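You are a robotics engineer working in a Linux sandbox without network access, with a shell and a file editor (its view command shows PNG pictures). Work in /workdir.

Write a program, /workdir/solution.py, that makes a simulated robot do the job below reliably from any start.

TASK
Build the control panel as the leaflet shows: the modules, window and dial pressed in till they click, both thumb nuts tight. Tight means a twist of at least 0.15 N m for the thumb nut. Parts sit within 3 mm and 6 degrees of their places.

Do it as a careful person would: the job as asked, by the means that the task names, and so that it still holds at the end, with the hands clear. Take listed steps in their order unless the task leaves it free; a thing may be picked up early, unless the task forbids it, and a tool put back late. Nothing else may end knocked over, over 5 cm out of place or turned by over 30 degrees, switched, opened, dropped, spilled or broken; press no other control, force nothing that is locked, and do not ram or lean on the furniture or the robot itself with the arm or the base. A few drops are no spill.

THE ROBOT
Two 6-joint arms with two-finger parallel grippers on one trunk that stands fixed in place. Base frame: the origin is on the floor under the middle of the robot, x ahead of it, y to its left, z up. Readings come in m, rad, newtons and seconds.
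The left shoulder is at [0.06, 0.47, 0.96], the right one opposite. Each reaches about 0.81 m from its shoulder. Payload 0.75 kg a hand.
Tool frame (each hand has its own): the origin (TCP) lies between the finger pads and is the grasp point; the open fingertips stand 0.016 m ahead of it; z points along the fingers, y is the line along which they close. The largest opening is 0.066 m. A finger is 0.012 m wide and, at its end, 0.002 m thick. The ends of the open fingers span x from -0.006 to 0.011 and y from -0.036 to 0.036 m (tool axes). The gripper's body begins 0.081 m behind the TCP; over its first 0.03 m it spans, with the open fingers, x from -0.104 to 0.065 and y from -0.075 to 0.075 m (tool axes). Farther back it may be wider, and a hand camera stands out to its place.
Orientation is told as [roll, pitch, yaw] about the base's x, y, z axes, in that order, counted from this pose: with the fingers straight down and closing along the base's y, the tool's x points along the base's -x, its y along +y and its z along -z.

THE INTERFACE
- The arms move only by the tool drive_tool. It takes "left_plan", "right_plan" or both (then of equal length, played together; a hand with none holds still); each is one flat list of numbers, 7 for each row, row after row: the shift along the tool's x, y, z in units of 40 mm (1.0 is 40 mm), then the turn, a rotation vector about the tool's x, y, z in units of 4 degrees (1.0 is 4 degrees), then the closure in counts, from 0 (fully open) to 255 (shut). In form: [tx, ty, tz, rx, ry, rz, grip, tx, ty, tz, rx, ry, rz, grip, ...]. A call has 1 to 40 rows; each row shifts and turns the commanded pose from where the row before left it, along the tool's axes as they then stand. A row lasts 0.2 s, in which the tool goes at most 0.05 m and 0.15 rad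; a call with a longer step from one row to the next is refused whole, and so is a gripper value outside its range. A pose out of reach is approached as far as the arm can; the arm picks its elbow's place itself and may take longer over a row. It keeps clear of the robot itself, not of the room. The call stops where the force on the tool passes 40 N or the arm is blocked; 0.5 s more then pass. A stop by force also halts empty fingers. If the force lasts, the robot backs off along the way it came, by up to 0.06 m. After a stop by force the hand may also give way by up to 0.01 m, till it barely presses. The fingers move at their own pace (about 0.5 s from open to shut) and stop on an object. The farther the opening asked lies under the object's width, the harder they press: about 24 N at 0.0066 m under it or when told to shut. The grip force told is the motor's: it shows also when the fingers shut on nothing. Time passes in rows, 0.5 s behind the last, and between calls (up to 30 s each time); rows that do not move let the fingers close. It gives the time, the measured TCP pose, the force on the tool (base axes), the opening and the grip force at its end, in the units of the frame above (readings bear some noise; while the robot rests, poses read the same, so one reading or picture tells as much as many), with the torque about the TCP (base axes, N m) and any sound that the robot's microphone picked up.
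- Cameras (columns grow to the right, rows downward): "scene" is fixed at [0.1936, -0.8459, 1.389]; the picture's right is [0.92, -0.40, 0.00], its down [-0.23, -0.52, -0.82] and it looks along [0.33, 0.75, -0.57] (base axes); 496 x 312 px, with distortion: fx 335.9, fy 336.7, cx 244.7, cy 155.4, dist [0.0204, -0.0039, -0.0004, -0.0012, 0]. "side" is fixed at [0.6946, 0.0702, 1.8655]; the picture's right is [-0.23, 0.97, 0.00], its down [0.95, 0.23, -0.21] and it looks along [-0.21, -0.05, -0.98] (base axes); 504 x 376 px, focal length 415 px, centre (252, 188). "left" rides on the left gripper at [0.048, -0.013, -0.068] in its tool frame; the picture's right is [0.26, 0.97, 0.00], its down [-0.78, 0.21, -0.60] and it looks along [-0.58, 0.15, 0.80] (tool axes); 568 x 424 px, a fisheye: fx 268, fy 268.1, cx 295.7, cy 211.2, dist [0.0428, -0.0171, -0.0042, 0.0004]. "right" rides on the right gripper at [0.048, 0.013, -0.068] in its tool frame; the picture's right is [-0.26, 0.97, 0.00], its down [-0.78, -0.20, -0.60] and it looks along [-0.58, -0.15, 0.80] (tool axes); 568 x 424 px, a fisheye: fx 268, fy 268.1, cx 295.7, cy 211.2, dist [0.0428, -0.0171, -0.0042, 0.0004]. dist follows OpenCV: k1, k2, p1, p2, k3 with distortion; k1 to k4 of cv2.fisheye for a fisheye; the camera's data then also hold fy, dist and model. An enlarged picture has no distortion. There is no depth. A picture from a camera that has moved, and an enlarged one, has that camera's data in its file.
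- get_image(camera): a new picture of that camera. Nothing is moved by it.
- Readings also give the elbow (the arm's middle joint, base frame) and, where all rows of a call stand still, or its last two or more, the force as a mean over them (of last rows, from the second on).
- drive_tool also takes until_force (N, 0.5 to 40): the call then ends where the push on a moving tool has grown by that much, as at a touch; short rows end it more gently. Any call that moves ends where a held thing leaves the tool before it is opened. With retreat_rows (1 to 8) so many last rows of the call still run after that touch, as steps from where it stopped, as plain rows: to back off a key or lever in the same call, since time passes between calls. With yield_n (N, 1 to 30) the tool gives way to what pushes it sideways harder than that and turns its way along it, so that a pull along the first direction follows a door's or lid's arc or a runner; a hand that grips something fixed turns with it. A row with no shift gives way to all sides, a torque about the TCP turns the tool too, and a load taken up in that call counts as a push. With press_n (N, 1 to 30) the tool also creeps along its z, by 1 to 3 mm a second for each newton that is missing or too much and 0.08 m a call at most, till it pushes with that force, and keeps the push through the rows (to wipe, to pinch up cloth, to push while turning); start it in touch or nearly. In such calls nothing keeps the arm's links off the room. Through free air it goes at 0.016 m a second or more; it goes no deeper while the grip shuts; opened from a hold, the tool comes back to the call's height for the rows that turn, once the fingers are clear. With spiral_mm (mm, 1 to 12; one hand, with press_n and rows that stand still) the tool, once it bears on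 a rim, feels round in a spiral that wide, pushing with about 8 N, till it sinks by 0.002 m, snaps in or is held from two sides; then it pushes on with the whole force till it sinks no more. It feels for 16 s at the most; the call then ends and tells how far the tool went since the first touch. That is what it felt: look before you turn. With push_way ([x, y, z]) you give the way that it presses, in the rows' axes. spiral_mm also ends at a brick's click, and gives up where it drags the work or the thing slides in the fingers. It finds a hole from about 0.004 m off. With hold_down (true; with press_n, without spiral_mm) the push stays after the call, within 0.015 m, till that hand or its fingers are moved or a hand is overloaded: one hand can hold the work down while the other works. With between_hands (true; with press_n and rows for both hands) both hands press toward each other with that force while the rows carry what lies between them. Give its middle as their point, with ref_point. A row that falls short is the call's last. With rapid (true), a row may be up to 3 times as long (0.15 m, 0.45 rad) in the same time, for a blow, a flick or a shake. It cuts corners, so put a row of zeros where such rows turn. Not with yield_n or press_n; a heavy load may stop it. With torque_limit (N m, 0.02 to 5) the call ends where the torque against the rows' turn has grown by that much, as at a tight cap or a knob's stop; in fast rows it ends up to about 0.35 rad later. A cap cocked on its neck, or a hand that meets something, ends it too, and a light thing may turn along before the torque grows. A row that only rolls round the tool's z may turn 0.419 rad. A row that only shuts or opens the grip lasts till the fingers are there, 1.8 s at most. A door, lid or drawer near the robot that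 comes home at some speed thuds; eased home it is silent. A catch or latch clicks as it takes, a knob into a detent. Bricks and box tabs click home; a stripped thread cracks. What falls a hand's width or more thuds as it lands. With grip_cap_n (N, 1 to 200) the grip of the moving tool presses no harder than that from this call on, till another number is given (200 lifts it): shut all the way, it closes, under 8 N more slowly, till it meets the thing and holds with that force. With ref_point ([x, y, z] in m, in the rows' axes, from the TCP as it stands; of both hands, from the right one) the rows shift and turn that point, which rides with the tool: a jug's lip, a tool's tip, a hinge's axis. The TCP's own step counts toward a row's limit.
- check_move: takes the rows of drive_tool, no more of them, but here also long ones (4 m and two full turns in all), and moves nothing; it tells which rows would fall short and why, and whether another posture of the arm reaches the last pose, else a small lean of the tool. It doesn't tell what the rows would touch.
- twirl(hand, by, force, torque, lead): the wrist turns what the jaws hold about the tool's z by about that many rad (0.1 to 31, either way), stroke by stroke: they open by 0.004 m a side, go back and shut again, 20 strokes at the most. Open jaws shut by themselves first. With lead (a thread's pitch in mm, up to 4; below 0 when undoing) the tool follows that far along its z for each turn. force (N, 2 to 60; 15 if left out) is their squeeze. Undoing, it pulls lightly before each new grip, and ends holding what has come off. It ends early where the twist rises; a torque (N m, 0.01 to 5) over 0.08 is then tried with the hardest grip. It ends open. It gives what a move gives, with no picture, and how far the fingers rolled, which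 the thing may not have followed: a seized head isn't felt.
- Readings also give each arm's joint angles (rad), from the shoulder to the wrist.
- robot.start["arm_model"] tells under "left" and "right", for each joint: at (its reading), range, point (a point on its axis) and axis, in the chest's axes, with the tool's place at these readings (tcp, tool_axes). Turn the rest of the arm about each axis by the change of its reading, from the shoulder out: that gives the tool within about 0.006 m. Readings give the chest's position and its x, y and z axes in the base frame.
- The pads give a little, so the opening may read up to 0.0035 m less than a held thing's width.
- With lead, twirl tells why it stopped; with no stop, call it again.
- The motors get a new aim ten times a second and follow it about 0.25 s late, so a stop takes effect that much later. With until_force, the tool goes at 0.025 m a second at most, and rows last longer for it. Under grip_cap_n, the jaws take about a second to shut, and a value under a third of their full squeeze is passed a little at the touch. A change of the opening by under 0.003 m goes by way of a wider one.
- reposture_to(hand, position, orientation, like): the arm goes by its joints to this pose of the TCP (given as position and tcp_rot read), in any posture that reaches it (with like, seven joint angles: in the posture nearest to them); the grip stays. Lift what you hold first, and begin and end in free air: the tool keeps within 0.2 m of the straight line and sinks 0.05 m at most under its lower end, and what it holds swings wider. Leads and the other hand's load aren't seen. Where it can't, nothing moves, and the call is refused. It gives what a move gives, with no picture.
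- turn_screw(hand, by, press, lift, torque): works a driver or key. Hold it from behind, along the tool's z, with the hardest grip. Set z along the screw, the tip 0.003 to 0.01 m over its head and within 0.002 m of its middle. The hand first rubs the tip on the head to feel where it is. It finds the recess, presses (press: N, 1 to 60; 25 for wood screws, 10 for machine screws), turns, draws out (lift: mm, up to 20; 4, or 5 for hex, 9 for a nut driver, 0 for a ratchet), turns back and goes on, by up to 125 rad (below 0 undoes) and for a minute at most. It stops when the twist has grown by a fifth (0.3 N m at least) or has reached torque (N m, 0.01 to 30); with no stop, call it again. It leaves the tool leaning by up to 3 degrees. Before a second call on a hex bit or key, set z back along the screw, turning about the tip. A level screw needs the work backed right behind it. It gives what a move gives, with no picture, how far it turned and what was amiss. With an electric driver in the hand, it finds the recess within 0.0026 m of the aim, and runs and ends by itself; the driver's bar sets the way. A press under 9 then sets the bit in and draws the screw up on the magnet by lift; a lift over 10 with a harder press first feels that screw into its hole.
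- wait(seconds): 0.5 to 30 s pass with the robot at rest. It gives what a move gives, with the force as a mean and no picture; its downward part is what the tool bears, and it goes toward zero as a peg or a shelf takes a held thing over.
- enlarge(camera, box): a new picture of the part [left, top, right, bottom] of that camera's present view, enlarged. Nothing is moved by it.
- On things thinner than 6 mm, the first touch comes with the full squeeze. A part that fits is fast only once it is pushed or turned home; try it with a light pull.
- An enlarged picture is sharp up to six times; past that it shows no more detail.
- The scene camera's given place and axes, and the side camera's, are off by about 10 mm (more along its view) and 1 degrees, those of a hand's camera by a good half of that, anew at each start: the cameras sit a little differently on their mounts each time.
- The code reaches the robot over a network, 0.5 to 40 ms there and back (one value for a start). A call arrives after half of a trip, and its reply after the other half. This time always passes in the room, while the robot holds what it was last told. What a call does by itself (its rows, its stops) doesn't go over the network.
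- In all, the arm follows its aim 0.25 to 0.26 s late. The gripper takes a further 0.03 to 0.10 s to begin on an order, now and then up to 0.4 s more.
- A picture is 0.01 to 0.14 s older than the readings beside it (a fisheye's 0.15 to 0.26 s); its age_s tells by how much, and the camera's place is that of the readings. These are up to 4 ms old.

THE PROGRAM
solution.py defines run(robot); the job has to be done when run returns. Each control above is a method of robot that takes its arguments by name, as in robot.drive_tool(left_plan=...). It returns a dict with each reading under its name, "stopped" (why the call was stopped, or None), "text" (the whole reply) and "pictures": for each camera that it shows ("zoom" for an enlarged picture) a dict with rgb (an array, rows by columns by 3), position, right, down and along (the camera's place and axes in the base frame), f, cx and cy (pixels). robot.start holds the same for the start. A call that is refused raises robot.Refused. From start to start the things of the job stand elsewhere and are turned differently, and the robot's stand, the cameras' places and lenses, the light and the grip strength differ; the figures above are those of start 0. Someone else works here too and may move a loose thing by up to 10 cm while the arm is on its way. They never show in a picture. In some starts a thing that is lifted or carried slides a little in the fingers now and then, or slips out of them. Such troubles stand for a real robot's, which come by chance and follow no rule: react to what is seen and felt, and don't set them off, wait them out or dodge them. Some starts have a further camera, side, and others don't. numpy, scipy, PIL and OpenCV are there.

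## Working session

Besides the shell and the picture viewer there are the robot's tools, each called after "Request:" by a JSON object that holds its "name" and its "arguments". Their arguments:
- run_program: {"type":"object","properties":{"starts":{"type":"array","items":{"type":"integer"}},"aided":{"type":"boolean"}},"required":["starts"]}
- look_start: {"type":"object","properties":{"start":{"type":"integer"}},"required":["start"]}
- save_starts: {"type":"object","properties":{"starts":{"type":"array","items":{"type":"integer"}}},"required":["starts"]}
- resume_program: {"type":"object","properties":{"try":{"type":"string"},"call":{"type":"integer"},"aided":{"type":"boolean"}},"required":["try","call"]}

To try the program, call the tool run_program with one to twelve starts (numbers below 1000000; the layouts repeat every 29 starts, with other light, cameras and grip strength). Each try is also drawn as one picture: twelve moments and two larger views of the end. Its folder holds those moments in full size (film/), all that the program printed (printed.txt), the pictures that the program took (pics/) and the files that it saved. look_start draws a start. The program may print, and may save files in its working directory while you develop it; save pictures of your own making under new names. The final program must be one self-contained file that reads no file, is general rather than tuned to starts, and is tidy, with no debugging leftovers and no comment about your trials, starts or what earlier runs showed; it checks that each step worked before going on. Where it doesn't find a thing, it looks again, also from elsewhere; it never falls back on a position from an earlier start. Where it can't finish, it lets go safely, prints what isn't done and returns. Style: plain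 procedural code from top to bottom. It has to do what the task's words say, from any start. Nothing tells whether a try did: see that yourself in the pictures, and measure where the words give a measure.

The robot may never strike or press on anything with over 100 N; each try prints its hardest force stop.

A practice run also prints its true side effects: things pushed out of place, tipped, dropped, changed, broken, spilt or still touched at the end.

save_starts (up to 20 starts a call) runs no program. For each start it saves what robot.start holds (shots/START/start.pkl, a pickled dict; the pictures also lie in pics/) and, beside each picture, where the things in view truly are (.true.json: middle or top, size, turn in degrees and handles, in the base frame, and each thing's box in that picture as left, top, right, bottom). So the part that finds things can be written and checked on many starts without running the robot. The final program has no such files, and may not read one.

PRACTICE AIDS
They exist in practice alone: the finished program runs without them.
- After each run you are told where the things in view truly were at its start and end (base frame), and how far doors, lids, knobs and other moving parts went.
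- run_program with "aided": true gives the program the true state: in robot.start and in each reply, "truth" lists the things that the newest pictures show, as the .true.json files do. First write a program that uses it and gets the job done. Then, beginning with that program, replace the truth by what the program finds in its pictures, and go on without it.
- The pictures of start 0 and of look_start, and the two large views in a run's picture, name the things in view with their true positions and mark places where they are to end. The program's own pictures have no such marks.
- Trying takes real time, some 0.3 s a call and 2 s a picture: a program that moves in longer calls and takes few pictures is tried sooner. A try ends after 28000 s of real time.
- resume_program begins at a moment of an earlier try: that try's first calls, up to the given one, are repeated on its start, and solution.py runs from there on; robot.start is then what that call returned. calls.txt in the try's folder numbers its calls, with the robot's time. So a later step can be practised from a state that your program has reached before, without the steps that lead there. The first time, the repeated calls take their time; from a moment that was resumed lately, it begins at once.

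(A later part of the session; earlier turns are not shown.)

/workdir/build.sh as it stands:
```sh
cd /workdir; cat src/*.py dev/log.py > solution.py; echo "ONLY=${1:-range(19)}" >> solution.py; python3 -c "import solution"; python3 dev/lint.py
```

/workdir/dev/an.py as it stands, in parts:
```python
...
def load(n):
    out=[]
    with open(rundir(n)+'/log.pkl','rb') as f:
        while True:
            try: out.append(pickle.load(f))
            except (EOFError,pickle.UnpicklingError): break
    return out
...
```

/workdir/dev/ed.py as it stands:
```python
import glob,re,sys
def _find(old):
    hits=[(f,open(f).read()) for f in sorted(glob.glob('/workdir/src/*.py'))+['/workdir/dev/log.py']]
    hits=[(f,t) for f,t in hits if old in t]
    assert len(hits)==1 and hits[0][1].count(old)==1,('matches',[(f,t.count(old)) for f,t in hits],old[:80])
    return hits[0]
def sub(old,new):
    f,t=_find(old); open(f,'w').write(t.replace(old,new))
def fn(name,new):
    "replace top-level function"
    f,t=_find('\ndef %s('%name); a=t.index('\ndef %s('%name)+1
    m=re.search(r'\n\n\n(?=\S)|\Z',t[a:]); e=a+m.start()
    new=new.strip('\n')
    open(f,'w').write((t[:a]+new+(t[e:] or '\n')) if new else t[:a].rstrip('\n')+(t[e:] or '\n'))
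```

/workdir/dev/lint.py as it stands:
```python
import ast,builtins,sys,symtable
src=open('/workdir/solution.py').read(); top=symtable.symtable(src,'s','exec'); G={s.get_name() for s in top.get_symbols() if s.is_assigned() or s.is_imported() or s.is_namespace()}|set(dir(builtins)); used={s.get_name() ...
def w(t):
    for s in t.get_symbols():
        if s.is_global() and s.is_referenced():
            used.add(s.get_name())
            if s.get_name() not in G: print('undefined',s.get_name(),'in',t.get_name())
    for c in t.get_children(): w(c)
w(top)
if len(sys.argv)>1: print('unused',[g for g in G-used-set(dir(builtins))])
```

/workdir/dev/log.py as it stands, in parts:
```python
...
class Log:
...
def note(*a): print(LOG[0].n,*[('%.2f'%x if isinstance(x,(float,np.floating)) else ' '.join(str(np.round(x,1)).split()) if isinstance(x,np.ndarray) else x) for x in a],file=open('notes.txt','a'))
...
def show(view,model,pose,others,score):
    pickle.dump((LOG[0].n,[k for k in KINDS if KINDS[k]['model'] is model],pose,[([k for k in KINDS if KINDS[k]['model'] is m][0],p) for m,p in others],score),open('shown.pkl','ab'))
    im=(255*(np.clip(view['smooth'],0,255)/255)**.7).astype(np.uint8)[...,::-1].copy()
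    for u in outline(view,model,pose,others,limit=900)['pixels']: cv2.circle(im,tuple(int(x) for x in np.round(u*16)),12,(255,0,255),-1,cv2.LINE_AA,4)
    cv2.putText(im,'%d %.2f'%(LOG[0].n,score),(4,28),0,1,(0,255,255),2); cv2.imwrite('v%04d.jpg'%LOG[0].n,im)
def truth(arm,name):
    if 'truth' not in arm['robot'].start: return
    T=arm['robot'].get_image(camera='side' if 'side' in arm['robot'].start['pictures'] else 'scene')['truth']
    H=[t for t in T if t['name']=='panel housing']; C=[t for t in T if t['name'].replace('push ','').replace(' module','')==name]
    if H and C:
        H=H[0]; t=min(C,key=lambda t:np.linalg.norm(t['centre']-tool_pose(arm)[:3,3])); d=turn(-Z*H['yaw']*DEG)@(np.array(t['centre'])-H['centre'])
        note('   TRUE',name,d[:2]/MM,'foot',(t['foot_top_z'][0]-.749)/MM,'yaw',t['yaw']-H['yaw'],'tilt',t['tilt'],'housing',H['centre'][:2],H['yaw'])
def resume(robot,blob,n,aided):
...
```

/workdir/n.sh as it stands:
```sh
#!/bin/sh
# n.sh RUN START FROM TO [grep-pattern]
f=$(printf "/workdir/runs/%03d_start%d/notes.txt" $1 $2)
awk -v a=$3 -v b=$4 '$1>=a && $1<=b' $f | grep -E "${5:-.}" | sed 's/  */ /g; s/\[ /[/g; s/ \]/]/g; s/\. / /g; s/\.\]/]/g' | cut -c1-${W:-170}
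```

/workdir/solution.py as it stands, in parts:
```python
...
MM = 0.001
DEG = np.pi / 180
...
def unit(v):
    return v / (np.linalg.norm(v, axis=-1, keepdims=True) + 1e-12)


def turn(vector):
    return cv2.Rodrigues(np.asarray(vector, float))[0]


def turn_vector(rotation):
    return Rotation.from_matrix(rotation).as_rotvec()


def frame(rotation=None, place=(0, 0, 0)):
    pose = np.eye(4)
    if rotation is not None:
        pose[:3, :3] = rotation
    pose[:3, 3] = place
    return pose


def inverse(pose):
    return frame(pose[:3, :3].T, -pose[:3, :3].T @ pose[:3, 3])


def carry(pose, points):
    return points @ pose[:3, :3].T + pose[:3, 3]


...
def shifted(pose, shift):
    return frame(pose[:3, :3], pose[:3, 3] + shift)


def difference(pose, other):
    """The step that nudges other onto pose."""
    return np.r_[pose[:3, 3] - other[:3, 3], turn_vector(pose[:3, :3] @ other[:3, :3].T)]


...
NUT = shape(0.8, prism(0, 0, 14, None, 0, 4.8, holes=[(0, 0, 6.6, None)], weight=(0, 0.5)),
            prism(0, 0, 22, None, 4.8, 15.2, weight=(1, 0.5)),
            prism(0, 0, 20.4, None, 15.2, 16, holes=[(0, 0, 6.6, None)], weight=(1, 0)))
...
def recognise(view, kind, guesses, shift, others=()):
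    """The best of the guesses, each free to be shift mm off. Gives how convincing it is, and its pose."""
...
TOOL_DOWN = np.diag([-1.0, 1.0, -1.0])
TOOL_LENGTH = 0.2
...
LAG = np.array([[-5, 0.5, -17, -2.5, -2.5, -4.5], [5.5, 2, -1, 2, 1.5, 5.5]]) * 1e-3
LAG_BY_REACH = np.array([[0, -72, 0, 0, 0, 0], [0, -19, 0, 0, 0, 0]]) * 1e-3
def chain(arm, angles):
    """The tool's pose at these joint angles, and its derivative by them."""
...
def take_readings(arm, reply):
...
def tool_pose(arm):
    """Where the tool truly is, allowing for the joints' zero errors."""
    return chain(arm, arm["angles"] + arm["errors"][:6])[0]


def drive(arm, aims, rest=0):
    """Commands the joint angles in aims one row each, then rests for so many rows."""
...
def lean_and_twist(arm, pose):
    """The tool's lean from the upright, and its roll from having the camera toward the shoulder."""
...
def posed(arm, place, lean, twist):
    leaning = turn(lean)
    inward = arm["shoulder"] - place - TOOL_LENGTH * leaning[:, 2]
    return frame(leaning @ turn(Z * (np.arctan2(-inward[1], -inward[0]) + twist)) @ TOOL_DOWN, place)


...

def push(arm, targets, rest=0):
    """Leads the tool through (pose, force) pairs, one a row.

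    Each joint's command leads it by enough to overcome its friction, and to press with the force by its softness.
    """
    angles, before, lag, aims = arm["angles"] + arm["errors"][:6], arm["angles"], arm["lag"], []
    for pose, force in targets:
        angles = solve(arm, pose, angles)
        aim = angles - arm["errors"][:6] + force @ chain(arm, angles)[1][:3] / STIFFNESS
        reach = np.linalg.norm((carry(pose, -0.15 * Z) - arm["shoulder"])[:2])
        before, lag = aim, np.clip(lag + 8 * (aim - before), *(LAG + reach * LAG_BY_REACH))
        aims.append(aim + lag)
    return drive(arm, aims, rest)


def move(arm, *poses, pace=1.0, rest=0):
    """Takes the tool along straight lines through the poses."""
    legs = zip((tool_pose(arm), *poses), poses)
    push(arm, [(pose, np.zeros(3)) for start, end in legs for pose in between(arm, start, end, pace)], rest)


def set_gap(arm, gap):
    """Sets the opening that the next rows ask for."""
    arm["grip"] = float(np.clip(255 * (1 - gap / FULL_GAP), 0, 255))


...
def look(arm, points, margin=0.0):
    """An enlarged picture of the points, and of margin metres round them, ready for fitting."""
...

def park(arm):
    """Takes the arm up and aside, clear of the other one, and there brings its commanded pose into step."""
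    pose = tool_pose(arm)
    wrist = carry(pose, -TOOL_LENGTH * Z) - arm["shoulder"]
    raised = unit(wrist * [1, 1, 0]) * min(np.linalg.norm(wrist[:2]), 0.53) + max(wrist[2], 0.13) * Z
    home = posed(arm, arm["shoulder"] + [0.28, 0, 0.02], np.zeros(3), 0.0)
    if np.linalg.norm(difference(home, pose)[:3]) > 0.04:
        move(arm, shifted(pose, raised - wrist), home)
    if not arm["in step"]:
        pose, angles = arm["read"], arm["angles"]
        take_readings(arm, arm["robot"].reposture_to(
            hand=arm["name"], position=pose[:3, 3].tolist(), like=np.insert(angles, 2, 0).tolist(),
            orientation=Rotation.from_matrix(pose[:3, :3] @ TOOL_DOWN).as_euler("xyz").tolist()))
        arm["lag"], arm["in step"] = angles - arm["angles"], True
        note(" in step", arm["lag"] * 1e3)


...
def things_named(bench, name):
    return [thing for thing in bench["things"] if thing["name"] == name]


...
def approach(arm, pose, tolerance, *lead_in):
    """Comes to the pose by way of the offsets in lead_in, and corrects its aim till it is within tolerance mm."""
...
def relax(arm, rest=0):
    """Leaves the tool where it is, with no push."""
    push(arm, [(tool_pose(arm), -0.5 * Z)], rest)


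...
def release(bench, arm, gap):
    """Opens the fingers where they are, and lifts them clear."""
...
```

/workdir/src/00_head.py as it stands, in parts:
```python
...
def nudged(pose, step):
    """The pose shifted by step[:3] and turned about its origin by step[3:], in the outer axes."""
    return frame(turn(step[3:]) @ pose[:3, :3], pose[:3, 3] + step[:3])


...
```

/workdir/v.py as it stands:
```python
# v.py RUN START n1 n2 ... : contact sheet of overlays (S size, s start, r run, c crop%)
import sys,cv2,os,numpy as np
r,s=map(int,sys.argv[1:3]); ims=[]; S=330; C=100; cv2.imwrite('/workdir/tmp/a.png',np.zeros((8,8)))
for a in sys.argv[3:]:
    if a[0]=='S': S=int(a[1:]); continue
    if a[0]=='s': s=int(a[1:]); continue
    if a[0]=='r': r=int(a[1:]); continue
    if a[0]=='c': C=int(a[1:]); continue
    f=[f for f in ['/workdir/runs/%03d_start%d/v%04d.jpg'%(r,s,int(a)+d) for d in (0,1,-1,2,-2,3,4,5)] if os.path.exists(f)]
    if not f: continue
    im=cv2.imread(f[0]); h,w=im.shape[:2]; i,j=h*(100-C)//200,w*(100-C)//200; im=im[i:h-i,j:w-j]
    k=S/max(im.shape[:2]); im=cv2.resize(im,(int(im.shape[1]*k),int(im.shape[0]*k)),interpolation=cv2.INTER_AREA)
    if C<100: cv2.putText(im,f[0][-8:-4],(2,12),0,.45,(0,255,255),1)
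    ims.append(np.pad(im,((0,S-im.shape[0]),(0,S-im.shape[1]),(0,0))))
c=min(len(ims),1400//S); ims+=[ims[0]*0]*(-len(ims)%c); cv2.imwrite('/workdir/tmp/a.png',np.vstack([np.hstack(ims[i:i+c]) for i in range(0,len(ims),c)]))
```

View /workdir/tmp/a.png

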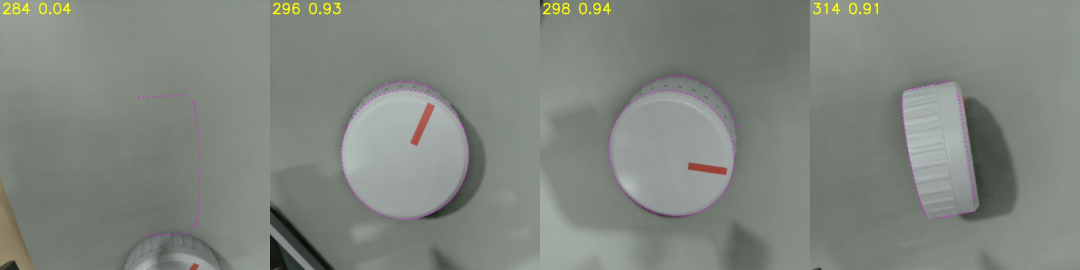

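```bash
cd /workdir; cat res.py; cd dev; python3 - <<'E'
from ed import *
fn('drive','''def drive(arm, aims, rest=0, **options):
    """Commands the joint angles in aims one row each, then rests for so many rows."""
    last, plan = chain(arm, arm["angles"] + arm["lag"])[0], []
    for angles in aims:
        pose = chain(arm, angles)[0]
        step = inverse(last) @ pose
        shift, vector = step[:3, 3], turn_vector(step[:3, :3])
        count = int(max(np.linalg.norm(shift) / 0.049, np.linalg.norm(vector) / (0.44 if "rapid" in options else 0.148))) + 1
        for k in range(count):
            plan += [*(turn(-vector * k / count) @ shift / count / 0.04), *(vector / count / (4 * DEG)), arm["grip"]]
        last = pose
    plan += [0, 0, 0, 0, 0, 0, arm["grip"]] * rest
    aim = aims[-1] if len(aims) else arm["angles"] + arm["lag"]
    for first in range(0, len(plan), 280):
        rows = [float(number) for number in plan[first:first + 280]]
        reply = arm["robot"].drive_tool(**{arm["name"] + "_plan": rows}, **options)
        take_readings(arm, reply)
        arm["lag"] = aim - arm["angles"]
        if reply["stopped"]:
            arm["lag"], arm["in step"] = np.zeros(6), False
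            if "torque" in reply["stopped"]:
                break
            raise RuntimeError(reply["stopped"])
        if "out of reach" in reply["text"]:
            arm["lag"], arm["in step"] = np.clip(arm["lag"], *(LAG + 0.5 * LAG_BY_REACH)), False
            raise RuntimeError(f"the {arm['name']} arm falls short")
    return reply


def get_in_step(arm):
    """Commands the pose at which the arm stands, if it isn't known what pose is commanded."""
    if not arm["in step"]:
        pose, angles = arm["read"], arm["angles"]
        take_readings(arm, arm["robot"].reposture_to(
            hand=arm["name"], position=pose[:3, 3].tolist(), like=np.insert(angles, 2, 0).tolist(),
            orientation=Rotation.from_matrix(pose[:3, :3] @ TOOL_DOWN).as_euler("xyz").tolist()))
        arm["lag"], arm["in step"] = angles - arm["angles"], True
        note(" in step", arm["lag"] * 1e3)
''')
fn('park','''def park(arm):
    """Takes the arm up and aside, clear of the other one."""
    get_in_step(arm)
    pose = tool_pose(arm)
    wrist = carry(pose, -TOOL_LENGTH * Z) - arm["shoulder"]
    raised = unit(wrist * [1, 1, 0]) * min(np.linalg.norm(wrist[:2]), 0.53) + max(wrist[2], 0.13) * Z
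    home = posed(arm, arm["shoulder"] + [0.28, 0, 0.02], np.zeros(3), 0.0)
    if np.linalg.norm(difference(home, pose)[:3]) > 0.04:
        move(arm, shifted(pose, raised - wrist), home)
''')
sub('def push(arm, targets, rest=0):','def push(arm, targets, rest=0, **options):')
sub('    return drive(arm, aims, rest)\n','    return drive(arm, aims, rest, **options)\n')
E
cd ..; cat > dev/e14.py <<'E'


def run(robot):
    robot = Log(robot); bench=resume(robot,BLOB,241,True); arm=bench['arms'][1]
    take_readings(arm,robot.start); arm['grip']=255; arm['in step']=False; get_in_step(arm)
    nut=[t for t in things_named(bench,'thumb nut')][0]; spot=np.array([2,0,12.5])*MM
    axis=carry(tool_pose(arm),np.array([4.7,0,12.5])*MM); twist=lean_and_twist(arm,tool_pose(arm))[1]; hold=np.array([4.7,0,12.5])*MM
    def at(t,h):
        P=posed(arm,axis,np.zeros(3),t); return shifted(P,axis-carry(P,h))
    for stroke in range(10):
        stop=False
        while twist>-2.7 and not stop:
            ts=np.arange(twist,max(twist-1.45,-2.8),-.14)[1:]
            if not len(ts): break
            twist=ts[-1]
            r=push(arm,[(at(t,hold),-3*Z) for t in ts],torque_limit=.2)
            axis[2]=carry(tool_pose(arm),hold)[2]
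            note('turn',stroke,twist,(carry(tool_pose(arm),hold)-axis)[:2]/MM,axis[2]/MM,'tq',np.array(r['left_torque'])*10,arm['lag'][5]*1e3,r['left_ft_force'][2],r['stopped']); stop=r['stopped']
        if stop:
            r=robot.wait(seconds=1); note('rest',r['left_torque']); truth(arm,'fascia')
            twist=lean_and_twist(arm,tool_pose(arm))[1]
            for k in range(6):
                twist-=.02; r=push(arm,[(at(twist,hold),-3*Z)],2); note('more',lean_and_twist(arm,tool_pose(arm))[1]-twist,r['left_torque'],arm['lag'][5]*1e3)
        relax(arm); set_gap(arm,.036); drive(arm,[],2); get_in_step(arm)
        push(arm,[(shifted(at(t,spot),3*MM*Z),0*Z) for t in np.linspace(twist,2.8,16)],2,rapid=True); twist=2.8
        view=look(arm,axis,.035); s,P=recognise(view,nut,[frame(None,axis-9*MM*Z)],8); show(view,NUT,P,(),s)
        note('nut',s,P[:3,3]/MM,P[:3,2]/DEG); truth(arm,'fascia'); axis=P[:3,3]+10*MM*Z
        approach(arm,at(twist,spot),1.2); set_gap(arm,0); drive(arm,[],3); hold=carry(inverse(tool_pose(arm)),axis)*[1,0,0]+12.5*MM*Z; axis=carry(tool_pose(arm),hold)
        if stop and bench.get('stopped'): break
        bench['stopped']=stop
    release(bench,arm,.036); park(arm)
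E
cat > mkres.py <<'E'
import sys,base64,glob
run,start,call,f=sys.argv[1:5]
s=''.join(open(x).read() for x in sorted(glob.glob('/workdir/src/*.py')))+open('/workdir/dev/log.py').read()+open(f).read()
s+='\nBLOB=%r\n'%base64.b64encode(open('/workdir/runs/%03d_start%s/state%04d.pkl'%(int(run),start,int(call)),'rb').read())
open('/workdir/solution.py','w').write(s)
E
python3 mkres.py 23 3 225 dev/e14.py
```

```text
# usage: res.py RUN START CALL  -> solution.py that resumes there
import sys,pickle,base64,glob,numpy as np,os
os.system('sh /workdir/build.sh')
r,s,n=map(int,sys.argv[1:4]); b=pickle.load(open('/workdir/runs/%03d_start%d/state%04d.pkl'%(r,s,n),'rb'))
for a in b['arms']: a['lens']=dict(a['lens'],rgb=np.zeros((424,568,0)))
k=sum(t['seat'] is not None for t in b['things'])-1
t=open('/workdir/solution.py').read()
a=t.index('    bench = take_stock(robot)\n'); e=t.index('    bench["begun"] = True')
t=t[:a]+'    bench = resume(robot,%r,%d,%r)\n'%(base64.b64encode(pickle.dumps(b)),n,len(sys.argv)<5)+t[e:].replace('for number in range(len(STEPS))','for number in range(%d,len(STEPS))'%k)
open('/workdir/solution.py','w').write(t)
```

Request:
{"name": "resume_program", "arguments": {"try": "023_start3", "call": 241, "aided": true}}

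```text
start 3: the program crashed; ended at 419 s after 37 calls; force stops 0; side effects: none; picture: runs/024_start3/film.png
truly, at the start (base frame, m): panel housing middle [0.527, 0.202, 0.771], turned -90.0 degrees; circuit board middle [0.392, 0.206, 0.767], turned -90.0 degrees; grey push button middle [0.313, 0.589, 0.764], turned -159.0 degrees; grey push button middle [0.306, 0.548, 0.764], turned -28.0 degrees; grey push button middle [0.31, 0.372, 0.764], turned 176.0 degrees; grey push button middle [0.55, 0.624, 0.764], turned -59.0 degrees; green push button middle [0.606, 0.376, 0.764], turned -121.0 degrees; red push button middle [0.334, 0.509, 0.764], turned -179.0 degrees; light ring middle [0.575, 0.539, 0.754], turned -87.0 degrees; fascia middle [0.494, -0.046, 0.764], turned 0.0 degrees; display module middle [0.429, 0.621, 0.758], turned 82.0 degrees; selector switch middle [0.398, 0.525, 0.767], turned 101.0 degrees; relay middle [0.617, 0.201, 0.757], turned 49.0 degrees; relay middle [0.545, 0.435, 0.757], turned -136.0 degrees; coding plug middle [0.454, 0.402, 0.757], turned 165.0 degrees; buzzer middle [0.311, 0.416, 0.756], turned 149.0 degrees
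truly, at the end (base frame, m): panel housing middle [0.516, 0.207, 0.771], turned -88.0 degrees; circuit board middle [0.516, 0.207, 0.766], turned -88.0 degrees; grey push button middle [0.313, 0.589, 0.764], turned -159.0 degrees; grey push button middle [0.306, 0.548, 0.764], turned -28.0 degrees; grey push button middle [0.31, 0.372, 0.764], turned 176.0 degrees; grey push button middle [0.55, 0.624, 0.764], turned -59.0 degrees; green push button middle [0.606, 0.376, 0.764], turned -121.0 degrees; red push button middle [0.334, 0.509, 0.764], turned -179.0 degrees; light ring middle [0.514, 0.292, 0.776], turned -173.0 degrees; fascia middle [0.516, 0.207, 0.775], turned -89.0 degrees; display module middle [0.429, 0.621, 0.758], turned 82.0 degrees; selector switch middle [0.514, 0.292, 0.777], turned 92.0 degrees; relay middle [0.617, 0.201, 0.757], turned 49.0 degrees; relay middle [0.545, 0.435, 0.757], turned -136.0 degrees; coding plug middle [0.454, 0.402, 0.757], turned 165.0 degrees; buzzer middle [0.311, 0.416, 0.756], turned 149.0 degrees
Traceback (most recent call last):
  File "solution.py", line 2028, in run
    approach(arm,at(twist,spot),1.2); set_gap(arm,0); drive(arm,[],3); hold=carry(inverse(tool_pose(arm)),axis)*[1,0,0]+12.5*MM*Z; axis=carry(tool_pose(arm),hold)
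    ~~~~~~~~^^^^^^^^^^^^^^^^^^^^^^^^
  File "solution.py", line 1537, in approach
    raise RuntimeError("something is in the way")
RuntimeError: something is in the way
```

```bash
cd /workdir; W=210 ./n.sh 24 3 0 999; python3 v.py 24 3 S250 $(ls runs/024_start3 | grep '^v' | sed 's/v0*//; s/.jpg//') 2>/dev/null
```

```text
242 in step [0.4 -7.2 2.5 -0.1 -2.4 1.3]
243 turn 0 -1.37 [0.5 0.4] 792.83 tq [-1.3 -0.2 1.7] -12.22 -2.30 None
244 turn 0 -2.77 [1 0.2] 792.83 tq [-0.3 -1.6 2.1] -9.87 -2.90 None
248 nut 0.90 [513.4 350.5 785.6] [-0.3 0.6 57.3]
249 TRUE fascia [-1 0] foot 20.00 yaw 0.00 tilt 0 housing [0.517, 0.204] -89.00
250 approach [0.2 2.2 -0.2] [-4 -7 -16 -0 2 -1]
251 approach [0.1 -1.2 0.4] [-3 -9 -6 -4 0 -8]
252 approach [-0.4 -0.4 0.5] [7 -18 -7 -1 -3 -0]
254 turn 1 1.40 [1.2 0.4] 794.86 tq [-0.3 -1.7 1] -12.38 2.90 None
255 turn 1 -0.00 [0.9 -1] 794.58 tq [-0.3 -0.8 1.1] -6.55 4.00 None
256 turn 1 -1.40 [-0.5 -1.7] 794.31 tq [-0.5 2.6 1.6] -8.71 -1.60 None
257 turn 1 -2.66 [-2.2 -0.8] 794.17 tq [-1.3 -0.6 2.2] -10.44 -0.40 None
261 nut 0.90 [512.9 351.9 784.5] [-0.3 0.6 57.3]
262 TRUE fascia [-1 0] foot 20.00 yaw -1.00 tilt 0 housing [0.516, 0.205] -88.00
263 approach [0.9 1.3 0.9] [2 -8 -19 -1 4 3]
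264 approach [-0.1 -0.6 0.1] [-6 -16 -17 5 1 -6]
266 turn 2 1.40 [1.4 0.7] 793.86 tq [-0.2 -1.6 1.2] -5.17 4.50 None
267 turn 2 -0.00 [1.6 -0.7] 793.68 tq [-0.6 -1.5 1.6] -7.85 4.00 None
268 turn 2 -1.40 [-0.4 -1.3] 793.55 tq [-1.8 -2.1 1.9] -15.28 0.70 None
269 turn 2 -2.66 [-1.7 -0.3] 793.21 tq [-1.7 -2.5 1.5] -11.44 0.90 None
273 nut 0.89 [512.7 353.2 784] [-0.5 0.4 57.3]
274 TRUE fascia [0 0] foot 20.00 yaw -1.00 tilt 0 housing [0.516, 0.207] -88.00
275 approach [-0.8 1.7 -0.5] [1 -5 -18 1 8 4]
276 approach [-1.5 -0.4 -0.3] [-5 -6 -17 4 9 -8]
277 approach [0.4 0.8 1.1] [4 -9 -13 3 4 -7]
```

View /workdir/tmp/a.png

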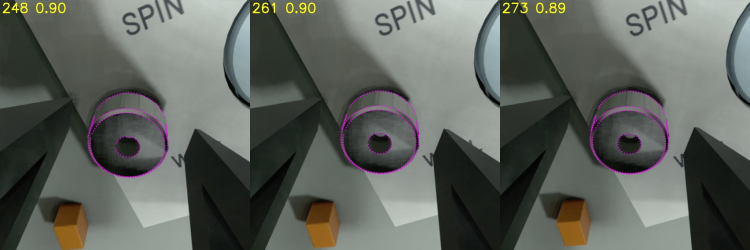

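```bash
cd /workdir/dev; python3 - <<'E'
from ed import *
fn('approach','''def approach(arm, pose, tolerance, *lead_in):
    """Comes to the pose by way of the offsets in lead_in, and corrects its aim till it is within tolerance mm."""
    move(arm, *[shifted(pose, offset * MM) for offset in lead_in], pose, pace=0.4, rest=1)
    blocked = 0
    for attempt in range(5):
        miss = difference(pose, tool_pose(arm))
        note("  approach", miss[:3] / MM, np.round(arm["lag"] * 1e3))
        if np.linalg.norm(miss[:3]) < (tolerance + 0.25 * attempt) * MM:
            return
        blocked += miss[2] < -3.5 * MM
        if blocked > 1:
            raise RuntimeError("something is in the way")
        move(arm, nudged(pose, 0.15 * miss))
''')
from rp import *
L=load((24,3))
for c in L[-4:]: print(np.array(c[2]['left_position'])*1e3,np.array(c[2]['left_joint angles'])*1e3,np.array(c[1]['left_plan'][:7])*[40,40,40,4,4,4,1])
E
cd ..; python3 mkres.py 23 3 225 dev/e14.py
```

```text
[511.8 347.4 809.7] [ 239.  592.    0. 1567.   73.  974. 2763.] [ -0.2  -1.9  10.4  -0.3  -0.8  -0.2 115.9]
[512.5 349.5 809.5] [ 234.  592.    0. 1567.   75.  974. 2763.] [ -1.7  -4.3  -0.2  -0.3   0.   -0.2 115.9]
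[510.6 348.2 808.1] [ 237.  595.    0. 1567.   75.  979. 2763.] [  0.2   5.8   1.3  -0.1  -0.3   0.7 115.9]
[514.5 349.1 811.8] [ 232.  592.    0. 1560.   79.  979. 2759.] [  3.3  -6.1 -13.5   0.6   1.7  -0.6 115.9]
```

Request:
{"name": "resume_program", "arguments": {"try": "023_start3", "call": 241, "aided": true}}

```text
start 3: the program crashed; ended at 517 s after 90 calls; force stops 0; side effects: panel nut0 is still touched; picture: runs/025_start3/film.png
truly, at the start (base frame, m): panel housing middle [0.527, 0.202, 0.771], turned -90.0 degrees; circuit board middle [0.392, 0.206, 0.767], turned -90.0 degrees; grey push button middle [0.313, 0.589, 0.764], turned -159.0 degrees; grey push button middle [0.306, 0.548, 0.764], turned -28.0 degrees; grey push button middle [0.31, 0.372, 0.764], turned 176.0 degrees; grey push button middle [0.55, 0.624, 0.764], turned -59.0 degrees; green push button middle [0.606, 0.376, 0.764], turned -121.0 degrees; red push button middle [0.334, 0.509, 0.764], turned -179.0 degrees; light ring middle [0.575, 0.539, 0.754], turned -87.0 degrees; fascia middle [0.494, -0.046, 0.764], turned 0.0 degrees; display module middle [0.429, 0.621, 0.758], turned 82.0 degrees; selector switch middle [0.398, 0.525, 0.767], turned 101.0 degrees; relay middle [0.617, 0.201, 0.757], turned 49.0 degrees; relay middle [0.545, 0.435, 0.757], turned -136.0 degrees; coding plug middle [0.454, 0.402, 0.757], turned 165.0 degrees; buzzer middle [0.311, 0.416, 0.756], turned 149.0 degrees
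truly, at the end (base frame, m): panel housing middle [0.492, 0.211, 0.771], turned -95.0 degrees; circuit board middle [0.492, 0.211, 0.766], turned -95.0 degrees; grey push button middle [0.313, 0.589, 0.764], turned -159.0 degrees; grey push button middle [0.306, 0.548, 0.764], turned -28.0 degrees; grey push button middle [0.31, 0.372, 0.764], turned 176.0 degrees; grey push button middle [0.55, 0.624, 0.764], turned -59.0 degrees; green push button middle [0.606, 0.376, 0.764], turned -121.0 degrees; red push button middle [0.334, 0.509, 0.764], turned -179.0 degrees; light ring middle [0.498, 0.296, 0.776], turned -180.0 degrees; fascia middle [0.492, 0.211, 0.775], turned -95.0 degrees; display module middle [0.429, 0.621, 0.758], turned 82.0 degrees; selector switch middle [0.499, 0.296, 0.777], turned 86.0 degrees; relay middle [0.617, 0.201, 0.757], turned 49.0 degrees; relay middle [0.545, 0.435, 0.757], turned -136.0 degrees; coding plug middle [0.454, 0.402, 0.757], turned 165.0 degrees; buzzer middle [0.311, 0.416, 0.756], turned 149.0 degrees
Traceback (most recent call last):
  File "solution.py", line 2018, in run
    r=push(arm,[(at(t,hold),-3*Z) for t in ts],torque_limit=.2)
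  File "solution.py", line 812, in push
    return drive(arm, aims, rest, **options)
  File "solution.py", line 747, in drive
    raise RuntimeError(reply["stopped"])
RuntimeError: stopped in row 9 (left hand): the held thing left the tool; the commanded pose is now the measured one
```

```bash
cd /workdir; W=210 ./n.sh 25 3 273 999 | grep -v approach
```

```text
273 nut 0.88 [514 352.6 783.8] [-0.4 0.3 57.3]
274 TRUE fascia [-1 0] foot 20.00 yaw 0.00 tilt 0 housing [0.517, 0.206] -89.00
278 turn 3 1.40 [1.1 0.4] 793.55 tq [1.5 2.6 0.9] -9.59 4.60 None
279 turn 3 -0.00 [0.9 -0.8] 793.41 tq [-0.7 -1.2 1.2] -12.80 4.30 None
280 turn 3 -1.40 [-0.1 -1.5] 793.14 tq [0 0.3 1.1] -12.62 0.60 None
281 turn 3 -2.66 [-1.1 -0.4] 792.92 tq [-0.9 1.5 1.6] -11.81 -0.90 None
285 nut 0.83 [514.2 354.7 782.7] [-0.4 0.1 57.3]
286 TRUE fascia [0 0] foot 20.00 yaw 0.00 tilt 0 housing [0.517, 0.208] -89.00
289 turn 4 1.40 [1.8 0.4] 793.06 tq [-0.3 -1.9 0.9] -9.99 4.60 None
290 turn 4 -0.00 [2.4 -0.7] 792.61 tq [-0.4 -2.1 0.6] -7.40 4.10 None
291 turn 4 -1.40 [0.5 -1.5] 792.65 tq [-0.3 -3 1] -11.44 -2.80 None
292 turn 4 -2.66 [-0.6 -0.5] 792.11 tq [0.5 1.6 1.1] -8.18 -1.80 None
296 nut 0.86 [514.6 355.8 782.1] [-0.4 0.2 57.3]
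297 TRUE fascia [0 0] foot 20.00 yaw 0.00 tilt 0 housing [0.517, 0.209] -89.00
303 turn 5 1.40 [1.2 0.1] 792.45 tq [0.4 2.5 1.1] -8.20 5.20 None
304 turn 5 -0.00 [1.6 -0.7] 792.22 tq [-1.2 0.9 1.1] -7.70 4.40 None
305 turn 5 -1.40 [0.2 -1.1] 791.95 tq [-0.7 -1.4 1.5] -14.30 5.10 None
306 turn 5 -2.66 [-0.1 -0.6] 791.52 tq [0.9 2.4 1.6] -13.34 4.30 None
310 nut 0.86 [515.1 357.3 781.1] [-0.6 -0.1 57.3]
311 TRUE fascia [0 0] foot 20.00 yaw 0.00 tilt 0 housing [0.517, 0.21] -89.00
316 turn 6 1.40 [1.9 0.9] 791.81 tq [0.5 -0.5 1.6] -14.47 2.90 None
317 turn 6 -0.00 [1.2 -0.9] 791.45 tq [-0.8 0.6 0.9] -14.26 7.00 None
318 turn 6 -1.40 [-0.8 -2.3] 791.09 tq [-1.2 -2.2 1.8] -9.46 6.60 None
319 turn 6 -2.66 [-2 -0.8] 790.82 tq [-0.2 -1.1 1.3] -15.25 9.70 None
323 nut 0.89 [514.9 358.9 780.3] [-0.4 0.2 57.3]
324 TRUE fascia [1 -0] foot 20.00 yaw 0.00 tilt 0 housing [0.517, 0.212] -89.00
328 turn 7 1.40 [1.4 0.7] 789.32 tq [0.6 -1 1] -14.96 4.90 None
329 turn 7 -0.00 [2.6 -0.9] 789.04 tq [0.3 1.3 2.7] -14.64 5.00 None
330 turn 7 -1.40 [1.3 6.1] 787.77 tq [-0.2 2 3.5] -23.32 0.40 None
331 TEXT stopped in row 9 (left hand): the held thing left the tool; the commanded pose is now the measured one
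```

```bash
cd /workdir; ls; wc -l src/*; cat build.sh
```

```text
build.sh
dev
mkres.py
n.sh
pics
res.py
runs
sh.py
shots
solution.py
src
start0
tmp
v.py
   65 src/00_head.py
  134 src/10_shapes.py
  130 src/20_parts.py
  166 src/30_vision.py
  161 src/35_finding.py
  167 src/40_arms.py
  204 src/45_planning.py
  193 src/50_looking.py
  302 src/60_knowing.py
  321 src/70_handling.py
  113 src/80_job.py
 1956 total
cd /workdir; cat src/*.py dev/log.py > solution.py; echo "ONLY=${1:-range(19)}" >> solution.py; python3 -c "import solution"; python3 dev/lint.py
```

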